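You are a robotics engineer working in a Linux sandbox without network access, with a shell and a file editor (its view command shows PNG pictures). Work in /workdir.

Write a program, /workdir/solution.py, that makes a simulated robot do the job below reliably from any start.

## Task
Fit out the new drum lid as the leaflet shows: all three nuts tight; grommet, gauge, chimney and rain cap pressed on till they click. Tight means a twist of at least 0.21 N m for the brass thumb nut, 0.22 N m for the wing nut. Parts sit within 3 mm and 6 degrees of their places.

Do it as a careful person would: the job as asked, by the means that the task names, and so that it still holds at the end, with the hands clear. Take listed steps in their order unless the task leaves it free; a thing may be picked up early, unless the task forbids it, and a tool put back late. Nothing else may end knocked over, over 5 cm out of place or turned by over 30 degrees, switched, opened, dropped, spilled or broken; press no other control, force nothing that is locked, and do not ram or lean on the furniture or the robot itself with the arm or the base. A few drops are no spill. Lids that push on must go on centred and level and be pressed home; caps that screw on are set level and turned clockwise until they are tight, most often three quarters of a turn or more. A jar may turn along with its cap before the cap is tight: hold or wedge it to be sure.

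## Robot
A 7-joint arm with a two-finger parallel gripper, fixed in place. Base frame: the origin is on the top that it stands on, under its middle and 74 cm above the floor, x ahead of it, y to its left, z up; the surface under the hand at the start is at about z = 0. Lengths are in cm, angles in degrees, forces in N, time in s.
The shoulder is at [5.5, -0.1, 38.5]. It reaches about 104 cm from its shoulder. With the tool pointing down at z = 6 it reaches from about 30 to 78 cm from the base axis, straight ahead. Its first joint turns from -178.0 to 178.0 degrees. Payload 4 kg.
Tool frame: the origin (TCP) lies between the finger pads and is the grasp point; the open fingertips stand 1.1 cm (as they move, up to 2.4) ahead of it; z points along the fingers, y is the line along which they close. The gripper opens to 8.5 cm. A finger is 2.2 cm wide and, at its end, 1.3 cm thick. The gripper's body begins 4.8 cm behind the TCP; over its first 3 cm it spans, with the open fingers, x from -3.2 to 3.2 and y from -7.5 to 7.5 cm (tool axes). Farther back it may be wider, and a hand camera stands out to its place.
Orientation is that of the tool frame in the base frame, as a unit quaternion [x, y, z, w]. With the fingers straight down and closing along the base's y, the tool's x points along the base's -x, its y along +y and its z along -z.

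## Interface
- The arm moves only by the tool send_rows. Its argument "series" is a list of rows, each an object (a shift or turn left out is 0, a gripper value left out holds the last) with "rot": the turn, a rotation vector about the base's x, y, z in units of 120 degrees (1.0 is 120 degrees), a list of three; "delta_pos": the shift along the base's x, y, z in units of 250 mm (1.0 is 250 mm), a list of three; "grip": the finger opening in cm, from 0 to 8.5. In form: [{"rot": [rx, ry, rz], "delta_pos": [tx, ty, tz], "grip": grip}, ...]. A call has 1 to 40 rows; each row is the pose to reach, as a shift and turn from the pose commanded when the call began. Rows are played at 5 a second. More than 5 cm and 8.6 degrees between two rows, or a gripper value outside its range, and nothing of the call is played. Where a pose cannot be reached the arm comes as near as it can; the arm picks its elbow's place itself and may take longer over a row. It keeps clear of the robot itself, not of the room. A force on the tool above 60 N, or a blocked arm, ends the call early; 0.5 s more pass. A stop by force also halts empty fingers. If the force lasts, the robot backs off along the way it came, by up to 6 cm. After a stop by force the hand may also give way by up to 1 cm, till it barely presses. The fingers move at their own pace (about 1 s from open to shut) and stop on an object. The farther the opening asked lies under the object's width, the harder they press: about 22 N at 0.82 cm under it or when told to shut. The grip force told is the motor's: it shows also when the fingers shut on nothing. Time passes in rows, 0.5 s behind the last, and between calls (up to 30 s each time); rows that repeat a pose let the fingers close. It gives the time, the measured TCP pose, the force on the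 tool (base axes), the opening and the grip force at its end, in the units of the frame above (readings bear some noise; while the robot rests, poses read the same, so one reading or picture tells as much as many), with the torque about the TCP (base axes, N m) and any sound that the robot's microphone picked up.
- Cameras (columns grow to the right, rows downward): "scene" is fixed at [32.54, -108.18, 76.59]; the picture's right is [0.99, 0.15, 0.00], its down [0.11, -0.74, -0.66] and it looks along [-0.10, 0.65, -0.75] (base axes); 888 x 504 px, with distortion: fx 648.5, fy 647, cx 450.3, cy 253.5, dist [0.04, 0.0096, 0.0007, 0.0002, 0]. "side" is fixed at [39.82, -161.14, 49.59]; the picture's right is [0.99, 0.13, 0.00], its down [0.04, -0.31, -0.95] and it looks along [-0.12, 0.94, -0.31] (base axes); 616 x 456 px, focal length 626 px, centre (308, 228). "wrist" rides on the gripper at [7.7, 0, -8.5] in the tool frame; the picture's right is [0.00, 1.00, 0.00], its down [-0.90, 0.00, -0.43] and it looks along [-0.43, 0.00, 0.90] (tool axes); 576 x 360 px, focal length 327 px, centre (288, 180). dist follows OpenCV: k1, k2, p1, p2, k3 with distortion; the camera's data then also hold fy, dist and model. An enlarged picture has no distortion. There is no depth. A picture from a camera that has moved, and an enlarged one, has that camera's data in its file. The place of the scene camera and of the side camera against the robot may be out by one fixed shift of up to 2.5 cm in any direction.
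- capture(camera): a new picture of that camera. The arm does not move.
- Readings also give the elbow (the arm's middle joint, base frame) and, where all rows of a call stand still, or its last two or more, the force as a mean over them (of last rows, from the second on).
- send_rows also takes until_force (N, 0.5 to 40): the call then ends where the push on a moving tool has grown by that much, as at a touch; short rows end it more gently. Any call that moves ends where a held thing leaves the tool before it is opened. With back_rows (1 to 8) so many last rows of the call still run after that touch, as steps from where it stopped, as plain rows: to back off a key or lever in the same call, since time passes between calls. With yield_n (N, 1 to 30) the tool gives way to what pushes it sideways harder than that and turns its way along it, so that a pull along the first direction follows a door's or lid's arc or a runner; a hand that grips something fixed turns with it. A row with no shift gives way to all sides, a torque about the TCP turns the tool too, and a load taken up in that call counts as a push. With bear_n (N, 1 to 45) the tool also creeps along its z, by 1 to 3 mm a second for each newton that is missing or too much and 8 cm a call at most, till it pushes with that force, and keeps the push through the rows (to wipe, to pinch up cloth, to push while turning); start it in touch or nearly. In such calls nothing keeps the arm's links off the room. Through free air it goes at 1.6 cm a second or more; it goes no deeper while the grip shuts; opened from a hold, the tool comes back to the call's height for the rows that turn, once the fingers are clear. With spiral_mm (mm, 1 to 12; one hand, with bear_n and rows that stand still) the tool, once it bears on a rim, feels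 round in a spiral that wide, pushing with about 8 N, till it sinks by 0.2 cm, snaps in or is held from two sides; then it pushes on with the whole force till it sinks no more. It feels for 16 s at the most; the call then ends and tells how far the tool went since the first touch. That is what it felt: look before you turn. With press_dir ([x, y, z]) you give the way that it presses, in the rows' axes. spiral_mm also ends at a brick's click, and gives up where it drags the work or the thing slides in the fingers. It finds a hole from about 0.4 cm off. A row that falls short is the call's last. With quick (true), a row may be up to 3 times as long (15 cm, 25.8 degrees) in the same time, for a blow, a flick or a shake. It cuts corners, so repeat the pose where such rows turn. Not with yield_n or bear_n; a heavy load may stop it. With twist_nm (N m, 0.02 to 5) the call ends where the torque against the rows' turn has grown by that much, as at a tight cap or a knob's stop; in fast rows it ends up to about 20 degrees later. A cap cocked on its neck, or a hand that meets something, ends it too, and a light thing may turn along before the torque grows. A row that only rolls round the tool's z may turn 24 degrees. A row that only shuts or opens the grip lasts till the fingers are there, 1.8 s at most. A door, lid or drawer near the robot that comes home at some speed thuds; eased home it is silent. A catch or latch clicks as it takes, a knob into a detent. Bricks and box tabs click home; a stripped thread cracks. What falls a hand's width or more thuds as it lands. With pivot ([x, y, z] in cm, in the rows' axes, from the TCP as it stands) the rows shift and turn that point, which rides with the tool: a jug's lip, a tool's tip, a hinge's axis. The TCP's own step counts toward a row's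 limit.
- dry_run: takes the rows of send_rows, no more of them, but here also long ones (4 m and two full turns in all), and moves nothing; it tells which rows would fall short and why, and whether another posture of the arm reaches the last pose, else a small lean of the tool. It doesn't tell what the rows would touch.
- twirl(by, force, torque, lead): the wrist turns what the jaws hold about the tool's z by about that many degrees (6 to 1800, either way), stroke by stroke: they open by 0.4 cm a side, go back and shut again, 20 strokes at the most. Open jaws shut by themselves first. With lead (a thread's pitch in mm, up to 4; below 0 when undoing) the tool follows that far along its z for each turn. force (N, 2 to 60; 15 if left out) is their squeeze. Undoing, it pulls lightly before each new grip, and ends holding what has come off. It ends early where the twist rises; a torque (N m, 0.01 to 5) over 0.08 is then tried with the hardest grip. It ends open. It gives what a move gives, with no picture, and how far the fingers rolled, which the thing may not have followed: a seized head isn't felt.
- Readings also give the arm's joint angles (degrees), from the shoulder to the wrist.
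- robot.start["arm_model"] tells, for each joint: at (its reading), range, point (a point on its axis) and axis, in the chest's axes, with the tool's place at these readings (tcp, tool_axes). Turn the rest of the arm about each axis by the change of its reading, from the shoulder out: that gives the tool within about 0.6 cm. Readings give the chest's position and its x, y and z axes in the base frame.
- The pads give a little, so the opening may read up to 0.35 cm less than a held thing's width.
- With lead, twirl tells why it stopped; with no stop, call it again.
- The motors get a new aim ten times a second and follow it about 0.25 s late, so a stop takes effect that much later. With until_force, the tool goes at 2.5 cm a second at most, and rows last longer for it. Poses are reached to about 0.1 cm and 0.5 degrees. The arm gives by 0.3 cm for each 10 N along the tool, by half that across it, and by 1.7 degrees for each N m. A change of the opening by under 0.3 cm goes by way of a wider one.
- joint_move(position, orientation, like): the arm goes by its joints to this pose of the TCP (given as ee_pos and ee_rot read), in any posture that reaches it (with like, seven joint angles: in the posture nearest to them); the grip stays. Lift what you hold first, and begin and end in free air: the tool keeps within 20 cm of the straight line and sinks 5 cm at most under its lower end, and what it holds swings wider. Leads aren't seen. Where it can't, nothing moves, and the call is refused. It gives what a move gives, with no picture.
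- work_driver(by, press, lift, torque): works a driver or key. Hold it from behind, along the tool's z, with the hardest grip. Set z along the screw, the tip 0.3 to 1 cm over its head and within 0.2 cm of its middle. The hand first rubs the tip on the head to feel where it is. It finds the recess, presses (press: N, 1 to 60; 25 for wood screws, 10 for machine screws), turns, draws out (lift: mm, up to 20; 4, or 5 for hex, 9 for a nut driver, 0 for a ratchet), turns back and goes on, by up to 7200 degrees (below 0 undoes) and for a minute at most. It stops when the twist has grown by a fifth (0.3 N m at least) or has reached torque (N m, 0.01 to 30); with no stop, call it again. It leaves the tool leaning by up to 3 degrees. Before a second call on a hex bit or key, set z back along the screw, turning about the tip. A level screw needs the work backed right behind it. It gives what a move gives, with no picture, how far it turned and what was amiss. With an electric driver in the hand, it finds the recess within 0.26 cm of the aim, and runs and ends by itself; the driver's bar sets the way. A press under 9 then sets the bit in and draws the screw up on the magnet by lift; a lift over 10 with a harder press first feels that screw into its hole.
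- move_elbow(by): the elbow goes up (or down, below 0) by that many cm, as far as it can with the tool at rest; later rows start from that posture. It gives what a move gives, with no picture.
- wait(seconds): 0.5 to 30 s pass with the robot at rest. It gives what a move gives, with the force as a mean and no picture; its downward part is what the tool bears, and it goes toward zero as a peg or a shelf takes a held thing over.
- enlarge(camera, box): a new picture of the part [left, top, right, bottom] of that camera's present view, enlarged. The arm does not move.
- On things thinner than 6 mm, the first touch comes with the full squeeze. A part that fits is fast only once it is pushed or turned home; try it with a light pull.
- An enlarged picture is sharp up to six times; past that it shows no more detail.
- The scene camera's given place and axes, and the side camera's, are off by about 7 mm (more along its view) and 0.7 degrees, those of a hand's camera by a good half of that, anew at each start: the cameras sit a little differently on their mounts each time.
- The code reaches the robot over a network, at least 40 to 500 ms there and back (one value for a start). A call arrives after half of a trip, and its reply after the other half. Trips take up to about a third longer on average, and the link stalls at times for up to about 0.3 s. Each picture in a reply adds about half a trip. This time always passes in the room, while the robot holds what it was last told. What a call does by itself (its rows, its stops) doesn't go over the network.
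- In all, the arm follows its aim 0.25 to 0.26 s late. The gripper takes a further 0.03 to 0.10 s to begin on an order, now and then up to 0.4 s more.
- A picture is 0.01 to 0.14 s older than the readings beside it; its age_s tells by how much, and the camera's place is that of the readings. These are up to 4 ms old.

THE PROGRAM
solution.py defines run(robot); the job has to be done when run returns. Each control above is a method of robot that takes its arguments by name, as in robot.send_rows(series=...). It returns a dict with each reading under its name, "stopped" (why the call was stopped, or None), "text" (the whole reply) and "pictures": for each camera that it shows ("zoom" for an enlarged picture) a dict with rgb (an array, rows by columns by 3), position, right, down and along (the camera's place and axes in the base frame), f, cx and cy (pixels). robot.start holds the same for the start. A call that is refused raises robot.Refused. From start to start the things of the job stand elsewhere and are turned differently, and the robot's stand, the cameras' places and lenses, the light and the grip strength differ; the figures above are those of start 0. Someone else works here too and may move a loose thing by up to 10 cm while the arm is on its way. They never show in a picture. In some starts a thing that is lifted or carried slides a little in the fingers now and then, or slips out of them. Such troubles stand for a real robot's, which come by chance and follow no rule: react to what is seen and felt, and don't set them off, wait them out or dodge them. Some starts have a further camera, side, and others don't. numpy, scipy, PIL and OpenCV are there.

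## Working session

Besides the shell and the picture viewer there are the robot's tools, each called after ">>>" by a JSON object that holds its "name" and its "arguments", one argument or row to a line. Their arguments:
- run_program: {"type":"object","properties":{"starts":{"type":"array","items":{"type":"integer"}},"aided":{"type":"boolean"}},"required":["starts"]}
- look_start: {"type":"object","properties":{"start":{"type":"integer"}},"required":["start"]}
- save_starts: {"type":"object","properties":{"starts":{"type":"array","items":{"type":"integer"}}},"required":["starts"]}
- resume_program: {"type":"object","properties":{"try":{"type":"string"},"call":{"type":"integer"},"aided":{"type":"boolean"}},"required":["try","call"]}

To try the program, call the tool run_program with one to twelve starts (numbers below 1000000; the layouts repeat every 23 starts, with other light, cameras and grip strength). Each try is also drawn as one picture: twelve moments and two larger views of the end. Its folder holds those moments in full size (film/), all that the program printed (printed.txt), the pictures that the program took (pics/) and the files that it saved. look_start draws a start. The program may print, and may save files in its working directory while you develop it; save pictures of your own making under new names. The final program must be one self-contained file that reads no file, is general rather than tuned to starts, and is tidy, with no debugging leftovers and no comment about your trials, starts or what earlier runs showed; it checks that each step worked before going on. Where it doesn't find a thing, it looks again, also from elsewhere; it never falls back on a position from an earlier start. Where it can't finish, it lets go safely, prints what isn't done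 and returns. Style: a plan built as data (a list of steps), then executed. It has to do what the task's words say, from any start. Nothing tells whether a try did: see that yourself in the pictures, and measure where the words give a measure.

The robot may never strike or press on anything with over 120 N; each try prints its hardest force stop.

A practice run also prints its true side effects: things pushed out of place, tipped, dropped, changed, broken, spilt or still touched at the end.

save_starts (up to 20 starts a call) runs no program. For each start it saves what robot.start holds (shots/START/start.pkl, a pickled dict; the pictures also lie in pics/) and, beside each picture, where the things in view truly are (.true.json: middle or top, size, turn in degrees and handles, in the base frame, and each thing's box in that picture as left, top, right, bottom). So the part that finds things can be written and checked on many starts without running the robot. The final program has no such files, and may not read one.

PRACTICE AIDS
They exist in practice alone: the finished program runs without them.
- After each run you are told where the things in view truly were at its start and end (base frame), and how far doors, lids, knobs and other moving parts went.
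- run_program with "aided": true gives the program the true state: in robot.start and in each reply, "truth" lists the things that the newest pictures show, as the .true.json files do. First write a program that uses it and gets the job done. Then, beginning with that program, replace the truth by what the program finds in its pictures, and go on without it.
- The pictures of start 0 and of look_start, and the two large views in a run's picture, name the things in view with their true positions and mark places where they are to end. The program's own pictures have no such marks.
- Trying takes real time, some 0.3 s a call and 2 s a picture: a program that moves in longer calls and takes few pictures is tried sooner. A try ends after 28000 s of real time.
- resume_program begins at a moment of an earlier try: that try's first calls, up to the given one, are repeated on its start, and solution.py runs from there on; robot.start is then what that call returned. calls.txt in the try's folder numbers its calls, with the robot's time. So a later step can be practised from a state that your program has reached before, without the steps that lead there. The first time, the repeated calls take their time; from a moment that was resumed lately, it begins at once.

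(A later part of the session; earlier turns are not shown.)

```bash
cd /workdir/dev; cat p4_arm.py p5_job.py
```

```text
# ------------------------------------------------------------------ the arm

WIDE_OPEN = 8.5
NO_LOAD = np.zeros((0, 3))


def cuboids(boxes, step):
    """Points on the faces of boxes, given by their x, y and z ranges, and of their mirror images across y = 0."""
    faces = []
    for box in boxes:
        ticks = [np.linspace(low, high, int((high - low) / step) + 2) for low, high in box]
        for k in range(3):
            faces.append(np.stack(np.meshgrid(*ticks[:k], box[k], *ticks[k + 1:]), axis=-1).reshape(-1, 3))
    return np.vstack([*faces, np.vstack(faces) * [1, -1, 1]])


@lru_cache
def hand_model(opening):
    """Points on the fingers, and on the linkage, palm, camera and wrist, in the tool frame."""
    tip, inner = fingertip(opening), opening / 2
    fingers = cuboids([((-1.1, 1.1), (inner, inner + 1.3), (tip - 2.0, tip)),
                       ((-1.1, 1.1), (inner, inner + 2.2), (tip - 4.5, tip - 2.0))], 0.4)
    bulk = cuboids([((-2.0, 2.0), (0, max(inner + 3.5, 6.0)), (-4.8, tip - 4.5)),
                    ((-3.2, 3.2), (0, 7.5), (-7.8, -4.8)),
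                    ((-4.7, 9.5), (0, 4.7), (-12.0, -7.3)),
                    ((-4.7, 4.7), (0, 4.7), (-24.0, -12.0))], 1.5)
    return fingers, bulk


class Relief:
    """How high things stand over each spot of the table, with their outlines grown by a little, more or much."""
    CELL, COUNT = 0.2, 700

    def __init__(self, bodies):
        self.corner = bodies[0].pose.place[:2] - self.CELL * self.COUNT / 2
        heights = np.zeros((self.COUNT, self.COUNT), np.float32)
        for body in bodies:
            skin = body.skin()
            np.maximum.at(heights, self.cells(skin), skin[:, 2].astype(np.float32))
        self.maps = [cv2.dilate(heights, cv2.getStructuringElement(cv2.MORPH_ELLIPSE, (n, n))) for n in (3, 11, 27)]

    def cells(self, points):
        return tuple(np.clip((points[..., :2] - self.corner) / self.CELL, 0, self.COUNT - 1).astype(int).T)

    def height(self, points, growth=0):
        return self.maps[growth][self.cells(points)]

    def gap(self, points, growth=0):
        return float((points[:, 2] - self.height(points, growth)).min())

    def clearance(self, tool, opening):
        """How much lower the hand could go without touching."""
        fingers, bulk = hand_model(opening)
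        return min(self.gap(tool(fingers)), self.gap(tool(bulk), 1) - 0.4)

    def headroom(self, tool, opening, load=NO_LOAD):
        """How far the hand has to rise before it may travel."""
        return max(0.0, 2.0 - self.gap(tool(np.vstack([*hand_model(opening), load])), 2))


class Arm:
    """Moves, forces and pictures. pose is the tool's pose as measured, aim the one last commanded."""

    def __init__(self, robot):
        self.robot, self.state, self.sounds = robot, dict(robot.start), []
        self.holding, self.load = False, NO_LOAD
        model, chest = robot.start["arm_model"], robot.start["chest position"]
        _, self.shoulder, _, elbow, _, wrist, _ = np.add(model["point"], chest)
        self.links = length(np.diff([self.shoulder, elbow, wrist, np.add(model["tcp"], chest)], axis=0))
        self.camera = Camera()
        self.sight = View(robot.start["pictures"]["wrist"], self.camera)
        self.eye, self.aim = self.pose.inverse() @ self.sight.nominal, self.pose

    @property
    def pose(self):
        return Pose(self.state["ee_pos"], Rotation.from_quat(self.state["ee_rot"]).as_matrix())

    @property
    def opening(self):
        return float(np.clip(round(self.state["grip_width"], 1), 0.0, WIDE_OPEN))

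    @property
    def clicked(self):
        """Whether a joint was heard to snap shut, and not to pop open since."""
        return [sound for sound in self.sounds if sound in ("snap", "pop")][-1:] == ["snap"]

    def azimuth(self, point):
        return bearing(point - self.shoulder)

    def posture(self, tool):
        """With the elbow up: the wrist's distance from the shoulder, and its twist, bend and roll."""
        upper, fore, hand = self.links
        wrist = tool.place - hand * tool.axes[:, 2] - self.shoulder
        span, side = length(wrist), unit(np.cross(UP, wrist))
        along = np.clip((upper ** 2 + span ** 2 - fore ** 2) / (2 * span), -upper, upper)
        forearm = unit(wrist) * (span - along) - np.cross(unit(wrist), side) * np.sqrt(upper ** 2 - along ** 2)
        hinge = unit(np.cross(forearm, tool.axes[:, 2]))
        roll = bearing([-hinge @ tool.axes[:, 1], hinge @ tool.axes[:, 0]])
        return span, angle_between(hinge, side), angle_between(forearm, tool.axes[:, 2]), roll

    def strain(self, tool):
        """How awkward a pose is for the arm; infinite if it is out of reach."""
        span, twist, bend, roll = self.posture(tool)
        if not 26.3 < span < 71.5 or twist > 110 or not 4 < bend < 110 or abs(roll) > 150:
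            return np.inf
        excess = [(29 - span) / 2, (span - 69.5) / 2, (twist - 70) / 30, (18 - bend) / 10, (bend - 95) / 10, (abs(roll) - 90) / 40]
        return float(np.maximum(excess, 0).sum())

    def act(self, control, **arguments):
        """Use a control. Gives the reason why it stopped, if it did."""
        try:
            reply = getattr(self.robot, control)(**arguments)
        except self.robot.Refused as refusal:
            raise Trouble(f"a move was refused: {refusal}") from refusal
        self.state.update(reply)
        self.sounds += str(reply.get("heard", "")).replace(",", " ").split()
        self.aim, stopped = self.pose, reply["stopped"] or ""
        if self.holding and ("left the tool" in stopped or self.opening < 0.5):
            self.holding, self.load = False, NO_LOAD
            raise Trouble("the part slipped out of the fingers")
        if any("out of reach" in key for key in reply):
            raise Trouble("a pose was out of reach")
        return stopped

    def follow(self, poses, grip=None, **limit):
        """Go through the poses. Tells whether the limit on force or twist ended the move."""
        for first in range(0, len(poses), 40):
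            batch = poses[first:first + 40]
            rows = [{"delta_pos": ((pose.place - self.aim.place) / 25).tolist(),
                     "rot": (rotvec_of(pose.axes @ self.aim.axes.T) / 120).tolist(),
                     **({} if grip is None else {"grip": float(grip)})} for pose in batch]
            stopped = self.act("send_rows", series=rows, **limit)
            if stopped and not limit:
                raise Trouble(f"the arm was stopped: {stopped}")
            if stopped:
                return True
            self.aim = batch[-1].blended(self.pose, 0.25)
        return False

    def move(self, goal, step=3.0, grip=None):
        self.follow([*self.aim.towards(goal, step), goal], grip)

    def settle(self, goal):
        """Move to a near pose and correct what is left over."""
        for _ in range(4):
            self.move(goal, 1.0)
            if length((self.pose.place - goal.place)[:2]) < 0.06:
                return

    def feel(self, goal, step, force):
        """Move straight to the goal or to a touch. Tells whether it was a touch."""
        way = unit(goal.place - self.aim.place)
        touched = self.follow([*self.aim.towards(goal, step), goal], until_force=force)
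        if touched:
            self.aim = goal.shifted(way * ((self.pose.place - goal.place) @ way))
        return touched

    def twist(self, angle, step, torque=None):
        """Roll the hand clockwise about its own axis. Tells whether the twist rose by the torque."""
        start, count = self.aim, int(np.ceil(abs(angle) / step))
        poses = [start.spun(angle * k / count) for k in range(1, count + 1)]
        stopped = self.follow(poses, **({"twist_nm": torque} if torque else {}))
        if stopped:
            self.aim = Pose(start.place, self.pose.axes)
        return stopped

    def force(self):
        self.follow([self.aim] * 3)
        return np.array(self.state["mean force"])

    @property
    def torque(self):
        """The torque with which the hand twists clockwise."""
        return -float(self.pose.axes[:, 2] @ self.state["wrist_torque"])

    def grip(self, opening):
        self.holding, self.load = False, NO_LOAD
        self.follow([self.aim] * 2, grip=min(opening, WIDE_OPEN))

    def route(self, start, goal):
        """Poses from start to goal along which the wrist stays within its range of roll."""
        ends = []
        for pose, roll in ((start, self.state["joint angles"][6]), (goal, self.posture(goal)[3])):
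            lean = swing(-UP, pose.axes[:, 2])
            yaw = bearing(turn(-lean) @ pose.axes[:, 0]) - self.azimuth(pose.place)
            ends.append([*pose.place, *lean, roll + wrap(yaw - roll)])
        change = np.diff(ends, axis=0)[0]
        count = int(max(length(change[:3]) / 2.9, (length(change[3:6]) + abs(change[6]) + length(change[:2])) / 7)) + 2
        return [Pose(state[:3], turn(state[3:6]) @ tool_axes(state[6] + self.azimuth(state[:3])))
                for state in np.linspace(*ends, count)]

    def travel(self, goal, relief, grip=None):
        """Rise, cross over everything that is in the way and come down to the goal."""
        poses, openings = self.route(self.aim, goal), {self.opening, self.opening if grip is None else grip}
        heights = np.array([pose.place[2] + max(relief.headroom(pose, opening, self.load) for opening in openings)
                            for pose in poses])
        heights = np.minimum(np.maximum.accumulate(heights), np.maximum.accumulate(heights[::-1])[::-1])
        index = np.arange(len(poses))
        heights = (heights - 2.5 * abs(index - index[:, None])).max(axis=1)
        way = [Pose(at_height(pose.place, z), pose.axes) for pose, z in zip(poses, heights)]
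        if heights[0] > self.aim.place[2] + 0.3:
            self.follow(self.aim.towards(way[0], 3.0))
        way = [self.aim, *way[1:], way[-1], goal]
        self.follow([*(pose for a, b in zip(way, way[1:]) for pose in a.towards(b, 4.0)), goal], grip)

    def picture(self, point=None, half=0.0):
        """The hand camera's view, or an enlarged view that reaches half cm each way from the point."""
        if point is None:
            picture = self.robot.capture(camera="wrist")["pictures"]["wrist"]
        else:
            self.sight.nominal = self.pose @ self.eye
            size = np.array(self.sight.image.shape[1::-1], float)
            span = size * np.clip(2 * half / self.sight.pixel_size(point) / size[1], 1 / 6, 1.0)
            corner = np.clip(self.sight.project(point) - span / 2, 0, size - span)
            box = [int(v) for v in (*corner, *(corner + span))]
            picture = self.robot.enlarge(camera="wrist", box=box)["pictures"]["zoom"]
        return View(picture, self.camera, (self.pose, self.opening))


# ------------------------------------------------------------------ the workbench

# Radius of the post or block in which a part is kept on the board, and how far that reaches above the part's foot.
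HOLDERS = {DISC: (1.2, 0.0), WASHER: (0.55, 0.0), GROMMET: (2.4, 0.8), GAUGE: (2.4, 4.2)}
# Where in the picture a point is to show, as the tangents of its angles to the right and downwards.
CENTRED, CLOSE_UP, OVERVIEW = [(0, 0)], [(-0.2, 0), (0.2, 0)], [(-0.14, -0.12), (0.14, -0.12)]
PLAINEST_FIRST = [RAIN_CAP, BAR, DISC, GAUGE, GROMMET, THUMB_NUT, WASHER, CHIMNEY, WING_NUT, SPACER]


class Bench:
    """What is known of the things on the table, and the ways to look at them."""

    def __init__(self, arm):
        self.arm, self.lid, self.board = arm, None, None
        self.fixtures, self.loose = [], []

    def bodies(self, but=None):
        return [self.lid, *(part for part in self.loose if part is not but and part.pose)]

    def relief(self, but=None):
        return Relief([*self.bodies(but), self.board, *self.fixtures])

    def ground(self):
        return Relief([Body(LID_BLANK, self.lid.pose), self.board])

    def fit(self, part, seat):
        """From now on the part belongs to the lid."""
        self.loose.remove(part)
        part.pose = Pose(seat, spin(part.pose.yaw - self.lid.pose.yaw))
        self.lid.fitted.append(part)

    def unfit(self):
        """The part fitted last is loose again."""
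        part = self.lid.fitted.pop()
        part.pose = self.lid.pose @ part.pose
        self.loose.append(part)

    def stances(self, point, distance, relief, spots, heading):
        """The handiest tool poses from which the camera sees the point at these spots of its picture."""
        options = []
        for yaw in range(-60, 61, 20):
            for lean in range(-25, 46, 5):
                axes = tool_axes(self.arm.azimuth(point) + heading + yaw, lean)
                poses = [Pose(point - axes @ self.arm.eye(np.array([*spot, 1]) * distance), axes) for spot in spots]
                cost = abs(yaw) / 40 + abs(lean - 12) / 30 + max(self.arm.strain(pose) for pose in poses)
                options.append((cost, poses))
        for cost, poses in sorted(options, key=lambda option: option[0]):
            if cost < np.inf and not any(relief.headroom(pose, WIDE_OPEN, self.arm.load) for pose in poses):
                return poses
        if distance < 50:
            return self.stances(point, distance + 5, relief, spots, heading)
        raise Trouble("there is no room to look from")

    def look(self, point, distance, spots, half=None, heading=0.0):
        """A view of the point for each of the spots, enlarged if half is given."""
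        relief, views = self.relief(), []
        poses = self.stances(point, distance, relief, spots, heading)
        for pose in sorted(poses, key=lambda pose: length(pose.place - self.arm.pose.place)):
            self.arm.travel(pose, relief, None if self.arm.holding else WIDE_OPEN)
            views.append(self.arm.picture(point, half) if half else self.arm.picture())
        return views

    def survey(self, shapes):
        """Get the lay of the table from the scene camera, then measure it with the hand camera."""
        scene = View(self.arm.robot.start["pictures"]["scene"], Camera())
        for _ in range(3):
            self.lid = scan(scene, LID_BLANK, [np.eye(3)], at_height(self.arm.pose.place, 0), 60, 0.5)[0]
            hint = self.lid.pose.place
            self.board = scan(scene, BOARD, upright_postures(BOARD), hint, 45, 0.5)[0]
            leaflet = scan(scene, LEAFLET, upright_postures(LEAFLET)[::2], hint, 45, 0.7)[0]
            self.fixtures = [leaflet]
            if self.find_lid():
                break
            scene = View(self.arm.robot.capture(camera="scene")["pictures"]["scene"], Camera())
        else:
            raise Impasse("the lid was not found")
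        self.calibrate()
        offset = self.lid.pose.place - hint
        self.fixtures = [leaflet.at(leaflet.pose.shifted(offset) @ Pose([0, y, 0])) for y in (-2.0, 0.0)]
        self.board.pose = self.board.pose.shifted(offset)
        self.take_stock(shapes)

    def find_lid(self):
        """Look for the lid from well above where it is thought to be. Tells whether it was found."""
        centre = at_height(self.lid.pose.place, 0)
        view, = self.look(centre + UP * LID_TOP, 33, CENTRED)
        lid = Body(LID)
        lid.fitted = self.lid.fitted
        patch = Patch(view, LID.colour, centre + UP * LID_TOP, 32, 0.2)
        score, lid = ranked([patch.slide(lid.at(Pose(centre, spin(yaw))), 13) for yaw in range(0, 360, 3)])[0]
        if score > 0.4:
            self.lid = refine([view], lid, [1, 1, 0, 0, 0, 3], windows=(1.0, 0.6, 0.3, 0.2))[1]
        return score > 0.4

    def calibrate(self):
        """Learn the hand camera's seat and colour cast from views of the lid."""
        top = self.lid.pose(UP * LID_TOP)
        views = [self.look(top, distance, CENTRED, heading=heading)[0]
                 for heading, distance in ((0, 33), (-70, 33), (0, 21), (70, 33))]
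        self.lid = refine(views, self.lid, [1, 1, 0.03, 0, 0, 3], mount_leeway=[0.5] * 6,
                          windows=(1.0, 0.7, 0.5, 0.3, 0.2, 0.12, 0.1))[1]
        paint = views[0].project(self.lid.pose(ring(11.5, LID_TOP)[:, :3]))
        grey = np.median(sample(views[0].image, paint[None])[0], axis=0)
        self.arm.camera.cast = (grey / grey.mean()).astype(np.float32)

    def take_stock(self, shapes):
        """Find the board and the parts on it. A part that is not made out is left to be sought later."""
        views = self.look(self.board.middle, 43, OVERVIEW)
        board = scan(views[0], BOARD, upright_postures(BOARD), self.board.pose.place, 8, 0.3)[0]
        self.board = refine(views, board, [1, 1, 0, 0, 0, 3], windows=(1.0, 0.6, 0.3, 0.15))[1]
        for shape in sorted(shapes, key=PLAINEST_FIRST.index):
            quality, part = seek(views, shape, upright_postures(shape), self.board.pose(UP * 1.5), 20, 0.1,
                                 None, self.bodies(), 2)[0]
            self.loose.append(part if quality > 0.35 else Body(shape))
            if quality > 0.35 and shape in HOLDERS and part.pose.place[2] > 0.8:
                radius, height = HOLDERS[shape]
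                holder = Shape("wood", [tube(0, radius, 0, part.pose.place[2] + height - 0.2)])
                self.fixtures.append(Body(holder, Pose(at_height(part.middle, 0))))

    def follow_lid(self, views, others=()):
        """Bring the lid's pose up to date. Tells whether the views bear it out."""
        quality, lid = refine(views, self.lid, [0.4, 0.4, 0, 0, 0, 2], others, windows=(0.6, 0.4, 0.25, 0.15, 0.1, 0.07))
        if quality > 0.35:
            self.lid = lid
        return quality > 0.35

    def inspect(self, part, guess):
        """Take a close look at a guess. If the part is there, note its pose and give the views."""
        shape, others = part.shape, self.bodies(but=part)
        views = self.look(guess.middle, max(22.0, 1.8 * shape.size), CLOSE_UP, 0.6 * shape.size + 1.5)
        quality, found = recognise(views, guess, others)
        if quality < CONVINCING + 0.1:
            foot = at_height(guess.middle, guess.lowest[2])
            guesses = scan(views[0], shape, any_postures(shape), foot, 2.0, 0.06, known=others[1:])
            rival = pin_down(views, guesses, others, 0.06, 4)[0][1]
            quality, found = ranked([(quality, found), recognise(views, rival, others)])[0]
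        if quality < CONVINCING or any(length(found.middle - other.middle) < 1.0 for other in others[1:]):
            return None
        sunk = -self.ground().gap(found.lowest[None])
        part.pose = found.pose.raised(sunk if 0 < sunk < 0.35 else 0.0)
        return views

    def locate(self, part, hunch):
        """Measure where the part is; if it is not where it was, seek it in ever wider circles. Gives close views."""
        last = part.middle if part.pose else self.board.middle
        if part.pose and part.lowest[2] < self.relief(but=part).height(last, 1) + 1.5:
            views = self.inspect(part, part)
            if views:
                return views
        part.pose, ground = None, self.ground()
        middle = (self.lid.middle + self.board.middle) / 2
        outskirts = [at_height(place, 0) for place in around(28, range(0, 360, 60), middle)]
        places = sorted([self.lid.middle, middle, self.board.middle], key=lambda place: length(place - last))
        for place, distance, radius in [(last, 30, 11), *((place, 40, 17) for place in places + outskirts)]:
            centre = at_height(place, ground.height(place))
            try:
                overview = self.look(centre, distance, OVERVIEW)
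            except Trouble:
                continue
            finds = seek(overview, part.shape, any_postures(part.shape), centre, radius, 0.1,
                         ground, self.bodies(), 6, [part.at(hunch)])
            for quality, guess in finds[:2]:
                views = quality > 0.3 and self.inspect(part, guess)
                if views:
                    return views
        raise Impasse("the part was not found")


# ------------------------------------------------------------------ grasps

@dataclass(frozen=True)
class Grip:
    """Where the pads take a part: its width there, the height on its axis, and how far the tips may go past that."""
    width: float
    height: float
    depth: float
    headings: tuple = ()


GRIPS = {
    SPACER: [Grip(1.8, 1.4, 0.3)],
    BAR: [Grip(2.6, 0.8, 0.6, (0, 180))],
    THUMB_NUT: [Grip(2.85, 0.95, 0.6)],
    DISC: [Grip(7.4, 0.15, 0.35)],
    WASHER: [Grip(2.2, 0.2, 0.35)],
    WING_NUT: [Grip(1.45, 0.8, 0.6, (0, 180)), Grip(3.8, 1.45, 0.7, (90, 270))],
    GROMMET: [Grip(2.6, 1.4, 0.4)],
    GAUGE: [Grip(4.6, 5.5, 0.7)],
    CHIMNEY: [Grip(4.4, 5.0, 1.2)],
    RAIN_CAP: [Grip(5.6, 2.3, 1.5)],
}
LEANS = [0, *(sign * lean for lean in (4, 8, 12, 16, 20, 25, *range(30, 180, 8)) for sign in (-1, 1))]
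GAPE = 1.4


@dataclass
class Grasp:
    """A way to take a part that lies at a pose: hand is the tool's pose in the part's frame."""
    pose: Pose
    grip: Grip
    hand: Pose
    heading: float
    lean: float
    cost: float

    @property
    def opening(self):
        return min(self.grip.width + GAPE, WIDE_OPEN)


def slant(tool):
    return angle_between(tool.axes[:, 2], -UP)


class Planner:
    """Chooses how to take a part so that it can also be put where it is wanted."""

    def __init__(self, bench, part, tried):
        self.arm, self.board, self.part, self.tried = bench.arm, bench.board, part, tried
        self.relief, self.emptied = bench.relief(), bench.relief(but=part)

    def dislike(self, tool):
        """The arm's strain, and more for each earlier attempt that had the fingers in the same places."""
        return self.arm.strain(tool) + 3 * sum(
            length(tool.place - other.place) < 2.5 and abs(tool.axes[:, 1] @ other.axes[:, 1]) > 0.9 for other in self.tried)

    def grasps(self):
        """All grasps that come from above and are within reach, handiest first."""
        shape, poses, found = self.part.shape, [self.part.pose], []
        if shape.reversible:
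            poses.append(self.part.pose.flipped(shape.high[2]))
        for pose in poses:
            level = bearing(pose.axes[2]) if pose.tilt > 2 else 0.0
            for grip in GRIPS[shape]:
                for heading in grip.headings or level + np.arange(0, 360, 15):
                    for lean in LEANS:
                        axes = tool_axes(heading, lean)
                        _, slope, down = pose.axes[2] @ axes
                        for share in (1.0, 0.7, 0.4, 0.15) if down < -0.46 and abs(slope) < 0.45 else ():
                            hand = Pose(UP * grip.height + axes[:, 2] * (grip.depth * share - fingertip(grip.width)), axes)
                            cost = slant(pose @ hand) / 15 + 3 * (1 - share) + 5 * abs(slope) + GRIPS[shape].index(grip)
                            found.append(Grasp(pose, grip, hand, heading, lean, cost + self.dislike(pose @ hand)))
        return sorted((grasp for grasp in found if grasp.cost < np.inf), key=lambda grasp: grasp.cost)

    def effort(self, grasp, pose, relief, slack=0.0):
        """What it costs to have the hand on the part at this pose and to rise from there; infinite if it cannot be."""
        tool = pose @ grasp.hand
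        strain = self.arm.strain(tool)
        if strain == np.inf or min(relief.clearance(tool, grasp.opening),
                                   self.emptied.clearance(tool, grasp.grip.width)) < -slack:
            return np.inf
        rise = self.emptied.headroom(tool, grasp.opening, grasp.hand.local(self.part.shape.specks))
        return max(strain, self.arm.strain(tool.raised(rise + 1.0)))

    def best(self, targets, slack):
        """The cheapest pair of a grasp and one of the (extra cost, pose) targets offered for it, or None."""
        best, least = None, np.inf
        for grasp in self.grasps():
            if grasp.cost >= least:
                break
            start = grasp.cost + self.effort(grasp, grasp.pose, self.relief, 0.05) / 2
            for extra, pose in targets(grasp) if start < least else ():
                cost = start + extra + slant(pose @ grasp.hand) / 15 + length(rotvec_of(pose.axes @ grasp.pose.axes.T)) / 120
                if cost < least:
                    cost += self.effort(grasp, pose, self.emptied, slack)
                if cost < least:
                    best, least = (grasp, pose), cost
        return best

    def direct(self, goal, turns, slack):
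        """Straight to the goal, turned about its axis by one of the (extra cost, angle) turns."""
        targets = [(extra, goal.spun(angle)) for extra, angle in turns]
        return self.best(lambda grasp: targets if abs(grasp.lean) < 62 else (), slack)

    def layover(self):
        """To a free spot on the board, more upright than the part is now or else lying across the arm's way."""
        shape, free = self.part.shape, []
        for spot in self.board.pose([(x, y, 1.0) for x in range(-10, 11, 4) for y in range(-12, 13, 4)]):
            surround = spot + np.vstack([ring(share * (shape.size / 2 + 1), 0)[:, :3] for share in (0.3, 0.65, 1.0)])
            if self.emptied.gap(surround) > -0.1:
                free.append(spot)
        tilts = {GROMMET: [90], GAUGE: [90], DISC: [0, 35, 68]}.get(shape, [0, 40, 90])

        def targets(grasp):
            for tilt in (tilt for tilt in tilts if abs(abs(grasp.lean) - tilt) < 62):
                for spot in free:
                    for side in (-90, 90):
                        axes = spin(self.arm.azimuth(spot) + side) @ pitch(np.copysign(tilt, grasp.lean)) @ spin(-grasp.heading)
                        yield tilt / 10, resting(shape, axes, spot).pose
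        return self.best(targets, 0.3)
```

```bash
cd /workdir/dev; cat p6_plan.py devtail.py
```

```text
# ------------------------------------------------------------------ the work

@dataclass(frozen=True)
class Step:
    """One step of the leaflet. Heights are those of the part's foot in the lid's frame."""
    name: str
    shape: Shape
    spot: tuple
    mouth: float             # where the part first meets its stud or hole
    seat: float              # where it ends
    fastening: str = ""      # "screw", "press" (while held), "push" (after letting go) or none
    period: int = 0          # if given, the part is lined up with the lid to a multiple of this angle
    stacked: bool = False    # it goes onto the pressed-in part of the step before

    @property
    def entered(self):
        """A part that is less than this far above its seat has found the way in."""
        return 0.75 * (self.mouth - self.seat)


PLAN = [
    Step("first spacer", SPACER, LONG_STUDS[0], 9.9, 4.5),
    Step("second spacer", SPACER, LONG_STUDS[1], 9.9, 4.5),
    Step("handle bar", BAR, (0.0, 0.0), 9.9, 6.9, period=180),
    Step("first thumb nut", THUMB_NUT, LONG_STUDS[0], 9.9, 8.5, "screw"),
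    Step("second thumb nut", THUMB_NUT, LONG_STUDS[1], 9.9, 8.5, "screw"),
    Step("damper disc", DISC, SHORT_STUD, 6.9, 4.5, period=360),
    Step("washer", WASHER, SHORT_STUD, 6.9, 4.8),
    Step("wing nut", WING_NUT, SHORT_STUD, 6.9, 5.2, "screw"),
    Step("grommet", GROMMET, GAUGE_HOLE, 4.5, 3.7, "press"),
    Step("gauge", GAUGE, GAUGE_HOLE, 5.7, 1.5, "press", stacked=True),
    Step("chimney", CHIMNEY, COLLAR, 5.93, 4.5, "press"),
    Step("rain cap", RAIN_CAP, COLLAR, 11.5, 10.3, "push", stacked=True),
]
TIGHT = 0.3
# How far above its seat the fingertips take a nut to turn it.
TURNING_HEIGHT = {THUMB_NUT: 0.45, WING_NUT: 0.78}
# Sideways offsets at which the way in is felt for, one after the other.
PROBES = [(0, 0), (0, 0), *around(0.13, [0, 180, 90, 270]), *around(0.25, range(30, 390, 60))]


class Fitter:
    """Carries out the steps of the plan."""

    def __init__(self, robot):
        self.arm = Arm(robot)
        self.bench = Bench(self.arm)
        self.held, self.picks = None, []

    def goal(self, step):
        return self.bench.lid.pose @ Pose([*step.spot, step.seat])

    def height_left(self, part, step):
        """How far the part is above its seat; infinite unless it sits squarely over it."""
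        offset = self.goal(step).inverse() @ part.pose
        if part.shape.reversible and offset.tilt > 90:
            offset = offset.flipped(part.shape.high[2])
        square = offset.tilt < 5 and (not step.period or abs(wrap(offset.yaw, step.period)) < 3)
        return abs(offset.place[2]) if square and length(offset.place[:2]) < 0.5 else np.inf

    def carry_out(self, step):
        """Look at the part and do what it needs next, till it is seen on its seat and is fast.

        Gives False if the part under it came loose instead, so that the step before has to be done again.
        """
        arm, bench, fast = self.arm, self.bench, False
        part = min((part for part in bench.loose if part.shape is step.shape),
                   key=lambda part: length(part.middle - bench.lid.middle) if part.pose else np.inf)
        arm.sounds, self.picks = [], []
        for _ in range(14):
            try:
                views = bench.locate(part, self.goal(step))
                left = self.height_left(part, step)
                if step.stacked and "pop" in arm.sounds:
                    if "snap" in arm.sounds:
                        raise Impasse(f"the part under the {step.name} came loose")
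                    if length((part.middle - self.goal(step).place)[:2]) > part.shape.size:
                        bench.unfit()
                        return False
                    self.lay_over(part, views)
                elif left < 0.3 and (fast or not step.fastening):
                    bench.fit(part, [*step.spot, step.seat])
                    return True
                elif left < step.entered and step.fastening == "screw":
                    fast = self.tighten(part, step)
                elif left < step.entered and step.fastening == "push":
                    fast = self.push(part)
                else:
                    fast = self.transfer(part, step, views)
            except Trouble as trouble:
                print(f"{step.name}: {trouble}; trying again")
                self.back_off()
        raise Impasse(f"too many attempts at the {step.name} failed")

    def transfer(self, part, step, views):
        """Take the part to its place, or lay it down for a better grasp. Tells whether it clicked home."""
        planner = Planner(self.bench, part, self.picks)
        turns = [(6.0 if angle and part.shape is GAUGE else 0.0, angle) for angle in range(0, 360, step.period or 15)]
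        choice = planner.direct(self.goal(step), turns, 0.05 if step.fastening == "press" else 0.35)
        if not choice:
            self.lay_over(part, views)
            return False
        grasp, target = choice
        self.pick(part, grasp, views, planner)
        self.insert(step, self.goal(step).inverse() @ target, planner.emptied)
        fast = step.fastening == "press" and self.press()
        self.let_go()
        if step.fastening == "push":
            part.pose = target.raised(0.2)
        return fast or self.arm.clicked

    def lay_over(self, part, views):
        """Put the part down on a free spot of the board, as upright as can be."""
        planner = Planner(self.bench, part, self.picks)
        choice = planner.layover()
        if not choice:
            raise Impasse("a part lies where the hand cannot take it")
        grasp, target = choice
        self.pick(part, grasp, views, planner)
        self.set_down(target @ grasp.hand)

    def pick(self, part, grasp, views, planner):
        """Check once more from just above that the part is there, take it and draw it clear."""
        arm, part.pose = self.arm, grasp.pose
        tool = part.pose @ grasp.hand
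        self.picks.append(tool)
        arm.travel(tool.raised(planner.relief.headroom(tool, grasp.opening)), planner.relief, grasp.opening)
        near, others = arm.picture(part.middle, 0.6 * part.shape.size + 1.0), self.bench.bodies(but=part)
        if refine([near], part, [0.1, 0.1, 0.1, 0, 0, 0], others)[0] < 0.25:
            raise Trouble("the part is no longer where it was")
        leeway = [0.2, 0.2, 0.2, 0, 0, 2 if part.shape.period else 0]
        part.pose = refine([*views, near], part, leeway, others, part.pose.axes, (0.2, 0.12, 0.08, 0.06))[1].pose
        tool = part.pose @ grasp.hand
        arm.move(Pose(at_height(tool.place, arm.aim.place[2]), tool.axes))
        if arm.feel(tool.raised(0.5), 0.5, 5.0) or arm.feel(tool, 0.12, 2.5):
            if arm.pose.place[2] > tool.place[2] + 0.45:
                raise Trouble("the fingers met something on the way down")
            arm.move(arm.aim.raised(0.03 + fingertip(grasp.grip.width) - fingertip(grasp.opening)))
        self.picks[-1] = arm.pose
        arm.grip(0.0)
        if abs(arm.opening - grasp.grip.width) > 0.45:
            arm.grip(grasp.opening)
            raise Trouble("the fingers missed the part")
        held = grasp.hand.inverse().shifted(tool.local(self.picks[-1].place) * [-1, 0, -1])
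        self.held, arm.holding, arm.load = (part, held), True, held(part.shape.specks)
        if arm.feel(arm.aim.raised(planner.emptied.headroom(arm.aim, grasp.opening, arm.load)), 0.5, 8.0):
            self.let_go()
            raise Trouble("the part is stuck")

    def check_hold(self, view):
        """Measure how the part sits between the pads: as expected, unless another pose fits clearly better."""
        part, held = self.held
        tool, others = self.arm.pose, [self.bench.lid]
        expected = part.at(tool @ held)
        quality, body = refine([view], expected, [0.05, 0.03, 0.05, 0.3, 0.7, 0.3], others, tool.axes,
                               (0.15, 0.1, 0.06))
        shifted = [expected.pose.turned(tool.axes[:, 1] * angle, tool(UP * 1.5)).shifted(-UP * drop)
                   for angle in (0, -8, 8, -18, 18) for drop in (0.0, 0.35, 0.7, 1.1)]
        rival, other = ranked([refine([view], part.at(pose), [0.3, 0.05, 0.3, 0.5, 6, 0.5], others, tool.axes)
                               for pose in shifted])[0]
        if rival > 1.25 * quality:
            body = other
        self.held = part, tool.inverse() @ body.pose
        return body

    def insert(self, step, target, relief):
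        """Line the part up over its place, feel for the way in and lower it."""
        arm, bench, rise = self.arm, self.bench, step.mouth - step.seat
        for probe in PROBES:
            part, held = self.held
            hover = (self.goal(step) @ target).raised(rise + 2.5) @ held.inverse()
            if length(arm.aim.place - hover.place) > 4.0:
                arm.travel(hover, relief)
            else:
                arm.move(hover, 1.0)
            near = arm.picture((arm.pose @ held)(UP * (part.shape.high[2] - 2.5) / 2), 0.5 * part.shape.size + 2.0)
            if not bench.follow_lid([arm.picture(), near], [self.check_hold(near)]):
                if not bench.find_lid():
                    raise Trouble("the lid is no longer where it was")
                relief = bench.relief(but=part)
                continue
            seated = (self.goal(step) @ target @ self.held[1].inverse()).shifted(at_height(probe, 0))
            arm.settle(seated.raised(rise + 0.35))
            if step.fastening == "push":
                # The chimney gives at a slight push from the side, so the cap is only started on it.
                arm.feel(seated.raised(rise - 0.15), 0.1, 1.2)
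                return
            if self.sink(seated, rise) < step.entered:
                return
        raise Trouble("the part would not go on")

    def sink(self, seated, rise):
        """Lower the hand, giving way to sideways forces, till it gets no farther. Gives the height left."""
        arm, seat, level = self.arm, seated.place[2], np.inf
        for depth, pace in ((rise - 0.8, 0.1), (0.5, 0.3), (-0.3, 0.1)):
            while arm.aim.place[2] > seat + depth + 0.1 and not arm.clicked:
                if not arm.feel(Pose(at_height(seated.place, seat + depth), seated.axes), pace, 4.0) or arm.clicked:
                    break
                if arm.pose.place[2] > level - 0.08:
                    return arm.pose.place[2] - seat
                level, pace = arm.pose.place[2], 0.1
                seated = Pose(arm.pose.place + 0.02 * arm.force(), seated.axes)
        return arm.pose.place[2] - seat

    def press(self):
        """Press the held part home, no harder than it takes. Tells whether it clicked or stands a light pull."""
        arm = self.arm
        for force in (8.0, 14.0, 22.0):
            if not arm.clicked:
                arm.feel(arm.aim.raised(-2.0), 0.1, force)
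        return arm.clicked or arm.feel(arm.aim.raised(0.6), 0.1, 4.0)

    def push(self, part):
        """Push a part home with the closed fingertips on the middle of its top. Tells whether it clicked."""
        arm, relief, top = self.arm, self.bench.relief(), part.pose(UP * part.shape.high[2])
        postures = [tool_axes(arm.azimuth(top) + yaw, lean) for yaw in range(-90, 91, 30) for lean in range(-16, 17, 4)]
        tool = min((Pose(top - axes[:, 2] * fingertip(0.0), axes) for axes in postures),
                   key=lambda pose: arm.strain(pose) + slant(pose) / 8)
        arm.travel(tool.raised(relief.headroom(tool, 0.0)), relief, 0.0)
        arm.settle(tool.raised(0.6))
        for force in (1.5, 1.5, 3.0, 6.0):
            if not arm.clicked:
                arm.feel(tool.raised(-0.8), 0.08, force)
        arm.move(arm.aim.raised(2.0), 1.0)
        return arm.clicked

    def let_go(self):
        """Open the fingers just enough and draw them off upwards."""
        (part, held), self.held = self.held, None
        part.pose = self.arm.pose @ held
        self.arm.grip(self.arm.opening + GAPE)
        self.arm.move(self.arm.aim.raised(2.0), 1.0)

    def set_down(self, tool):
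        """Put the held part down with the hand at about this pose."""
        relief = self.bench.relief(but=self.held[0])
        self.arm.travel(tool.raised(relief.headroom(tool, self.arm.opening, self.arm.load)), relief)
        if not self.arm.feel(tool.raised(0.5), 0.4, 4.0):
            self.arm.feel(tool.raised(-1.0), 0.1, 2.5)
        self.let_go()

    def back_off(self):
        """After trouble, put a part that is still held back where it came from, or else straight down."""
        arm = self.arm
        with suppress(Trouble):
            if arm.holding:
                self.set_down(self.picks[-1])
        with suppress(Trouble):
            if arm.holding:
                arm.feel(Pose(at_height(arm.aim.place, 0), arm.aim.axes), 0.3, 3.0)
        with suppress(Trouble):
            if self.held:
                self.let_go()

    def tighten(self, nut, step):
        """Turn a nut down its stud in half turns. Tells whether it got tight."""
        arm, width, opening = self.arm, GRIPS[nut.shape][0].width, 2 * nut.shape.high[0] + 1.1
        place = at_height(nut.pose.place, self.goal(step).place[2] + TURNING_HEIGHT[nut.shape] + fingertip(width))
        end = arm.azimuth(place) - 100
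        sweep = 20 + (nut.pose.yaw - end - 20) % 180 if nut.shape.period else 180
        arm.travel(Pose(place + UP * 3.5, tool_axes(end + sweep)), self.bench.relief(), opening)
        if arm.feel(Pose(place, arm.aim.axes), 0.3, 4.0):
            raise Trouble("the fingers met something on the way down")
        for _ in range(24):
            arm.grip(0.0)
            if abs(arm.opening - width) > 0.6:
                arm.grip(opening)
                raise Trouble("the fingers missed the nut")
            arm.move(arm.aim.raised(-0.1))
            tight = arm.twist(sweep, 20.0, 0.12) and self.draw_up()
            arm.grip(opening)
            if tight:
                nut.pose = Pose(at_height(place, self.goal(step).place[2]), spin(bearing(arm.pose.axes[:, 0])))
                return True
            past = wrap(bearing(arm.aim.axes[:, 0]) - end - 90) + 90
            sweep = 20 + (past - 20) % 180
            if sweep > past + 90:
                arm.twist(-180.0, 22.0)
            arm.settle(Pose(place, tool_axes(end + sweep)))
        return False

    def draw_up(self):
        """Turn on little by little till the twist reads tight. Tells whether it did."""
        for _ in range(24):
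            self.arm.twist(2.0, 2.0)
            if self.arm.torque >= TIGHT:
                return True
        return False


def run(robot):
    fitter, done, setbacks = Fitter(robot), 0, 0
    try:
        fitter.bench.survey([step.shape for step in PLAN])
        while done < len(PLAN):
            if fitter.carry_out(PLAN[done]):
                done += 1
            else:
                done, setbacks = done - 1, setbacks + 1
                print(f"{PLAN[done].name}: came loose; fitting it again")
            if setbacks > 3:
                raise Impasse("a part keeps coming loose")
    except (Trouble, Impasse) as reason:
        print(f"Stopped: {reason}. Not done: {', '.join(step.name for step in PLAN[done:])}.")
    with suppress(Trouble):
        fitter.arm.move(fitter.arm.aim.raised(6.0))


# ---- development only
import pickle as _pickle, time as _time, traceback as _tb
np.set_printoptions(suppress=True, precision=2, linewidth=200)
_T = None
def _log(*a): print(*a, file=_T, flush=True)
def _d(b): return f"{b.pose.place} tilt {b.pose.tilt:.1f} yaw {b.pose.yaw:.1f}" if b is not None and b.pose else None
_NAMES = {SPACER:'spacer',BAR:'handle',THUMB_NUT:'thumb',DISC:'disc',WASHER:'washer',WING_NUT:'wing',GROMMET:'grommet',GAUGE:'gauge',CHIMNEY:'chimney',RAIN_CAP:'cap',LID:'new drum lid',BOARD:'board'}
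class _Rec:
    def __init__(s, robot): s._r = robot; s.start = robot.start; s.Refused = robot.Refused; s.last = robot.start; s.log = []; s.truth = []; s.n = 0
    def __getattr__(s, name):
        def call(**kw):
            s.n += 1
            r = getattr(s._r, name)(**kw)
            if 'ee_pos' in r:
                s.last = r
                _log('   ', s.n, name[:4], len(kw.get('series', [])), *[f'{k[:5]}={v}' for k, v in kw.items() if k != 'series'], 't', r['t'], r['ee_pos'], 'F', r.get('mean force', r['ft_force']), r['wrist_torque'], 'g', r['grip_width'], r['finger_force'], [round(j) for j in r['joint angles']], r.get('heard', ''), (r['stopped'] or '').replace('stopped in ', '').replace('the force on the tool changed', 'FORCE')[:40], *[k for k in r if 'reach' in k])
            for cam, pic in r.get('pictures', {}).items():
                s.truth = r.get('truth') or []
                s.log.append(dict(tag=_tag[0], n=s.n, cam=kw.get('camera'), pic={k: v for k, v in pic.items() if k != 'rgb'}, p=s.last['ee_pos'], q=s.last['ee_rot'], grip=s.last['grip_width'], truth=r.get('truth'), t=s.last['t']))
                _log('   ', s.n, 'picture', len(s.log) - 1, cam)
                _pickle.dump(s.log, open('log.pkl', 'wb'))
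            return r
        return call
_tag = ['']; _R = [None]; _F = [None]
def _truth(b):
    T = [t for t in _R[0].truth if _NAMES.get(b.shape, '?') in t['name']]
    if not T or not b.pose: return ''
    t = min(T, key=lambda t: length(np.array(t['centre']) - b.middle))
    return f"| true-est {np.array(t['centre']) - b.middle} tilt {t.get('tilt')} yaw {t.get('yaw')}"
def _wrap(owner, name, after):
    f = getattr(owner, name) if owner else globals()[name]
    def g(*a, **k):
        t0 = _time.process_time(); r = f(*a, **k); m = after(r, *a, **k)
        if m: _log(name, m, f'[{_time.process_time() - t0:.1f}s]')
        return r
    setattr(owner, name, g) if owner else globals().__setitem__(name, g)
_depth = [0]
_pd = pin_down
def pin_down(*a, **k):
    _depth[0] += 1; t0 = _time.process_time(); r = _pd(*a, **k); _depth[0] -= 1
    _log('pin_down', _NAMES[r[0][1].shape], *[f'{q:.2f} {b.middle.round(1)} t{b.pose.tilt:.0f};' for q, b in r[:3]], _truth(r[0][1]), f'[{_time.process_time() - t0:.1f}s]'); return r
_wrap(None, 'polish', lambda r, *a, **k: not _depth[0] and f'{_NAMES[r[1].shape]} q {r[0]:.2f} {_d(r[1])} {_truth(r[1])}')
_wrap(None, 'scan', lambda r, *a, **k: f'{len(a[2])} postures')
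_rf = refine
def refine(views, body, leeway, *a, **k):
    r = _rf(views, body, leeway, *a, **k)
    if body.shape is LID or list(leeway[:3]) in ([0.1] * 3, [0.2] * 3, [0.05, 0.03, 0.05]):
        _log('refine', _NAMES[body.shape], leeway[:3], f'q {r[0]:.2f} moved {r[1].pose.place - body.pose.place} {rotvec_of(r[1].pose.axes @ body.pose.axes.T)}', _d(r[1]), _truth(r[1]))
    return r
_wrap(Planner, 'best', lambda r, *a, **k: f'lean {r[0].lean} heading {r[0].heading:.0f} w {r[0].grip.width} hand {r[0].hand.place} cost {r[0].cost:.2f} pick {np.array(a[0].arm.posture(r[0].pose @ r[0].hand))} place {np.array(a[0].arm.posture(r[1] @ r[0].hand))} target tilt {r[1].tilt:.0f} yaw {r[1].yaw:.0f}' if r else 'none')
_wrap(Fitter, 'check_hold', lambda r, s, v: f'held {s.held[1].place} {_d(r)} {_truth(r)}')
_wrap(Fitter, 'sink', lambda r, s, b, i: f'left {r:.2f} of {i:.2f}')
_wrap(Bench, 'calibrate', lambda r, s: f'mount {s.arm.camera.mount} cast {s.arm.camera.cast}')
_fi = Fitter.__init__
def _init(s, robot): _fi(s, robot); _F[0] = s
Fitter.__init__ = _init
def _stepper(f):
    def g(s, step):
        _tag[0] = step.name; _log('=====', step.name, 't', _R[0].last['t'], 'call', _R[0].n)
        _pickle.dump(dict(n=_R[0].n, mount=s.arm.camera.mount, cast=s.arm.camera.cast, lid=(s.bench.lid.pose.place, s.bench.lid.pose.axes), board=(s.bench.board.pose.place, s.bench.board.pose.axes)), open('state.pkl', 'wb'))
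        if any(w in step.name for w in _SKIP): return True
        _drops[0] = _DROPS
        try: return f(s, step)
        except Impasse as e:
            if not _DROPS: raise
            print('FAILED', step.name, e)
            for grp in (PLAN[:5], PLAN[5:8], PLAN[8:10], PLAN[10:]):
                if step in grp: _SKIP.extend(x.name for x in grp)
            return True
    return g
Fitter.carry_out = _stepper(Fitter.carry_out)
_DROPS = 0; _drops = [0]; _fuse = [None]; _rng = [None]
_fo = Arm.follow
def _follow(s, poses, grip=None, **limit):
    if not s.holding: _fuse[0] = None
    elif _drops[0]:
        if _rng[0] is None: _rng[0] = np.random.default_rng(int(abs(s.robot.start['ee_pos'][0]) * 1000) + _SEED)
        if _fuse[0] is None: _fuse[0] = int(_rng[0].integers(3, 25))
        if _fuse[0] < len(poses):
            k = max(_fuse[0] - 1, 0); _drops[0] -= 1
            rows = [{"delta_pos": ((p.place - s.aim.place) / 25).tolist(), "rot": (rotvec_of(p.axes @ s.aim.axes.T) / 120).tolist(), **({'grip': min(8.5, s.opening + 0.7)} if i >= k else {})} for i, p in enumerate((poses + [poses[-1]] * 2)[:k + 3])]
            s.holding = False; s.act('send_rows', series=rows); s.load = NO_LOAD; _log('DROP at', s.pose.place)
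            raise Trouble('dropped on purpose')
        _fuse[0] -= len(poses)
    return _fo(s, poses, grip, **limit)
Arm.follow = _follow; _SEED = 0
_wrap(Fitter, 'draw_up', lambda r, s: f'{r} torque {s.arm.torque:.2f}')
_print = print
def print(*a, **k):
    _print(*a, **k)
    if 'file' not in k: _print('PRINT', *a, file=_T, flush=True)
_run = run
def run(robot):
    global _T
    _T = open('trace.txt', 'w'); _R[0] = _Rec(robot)
    try: _run(_R[0])
    except Exception: print(_tb.format_exc()[-900:])
    print('end t', _R[0].last['t'], 'calls', _R[0].n, 'cpu', round(_time.process_time()))
```

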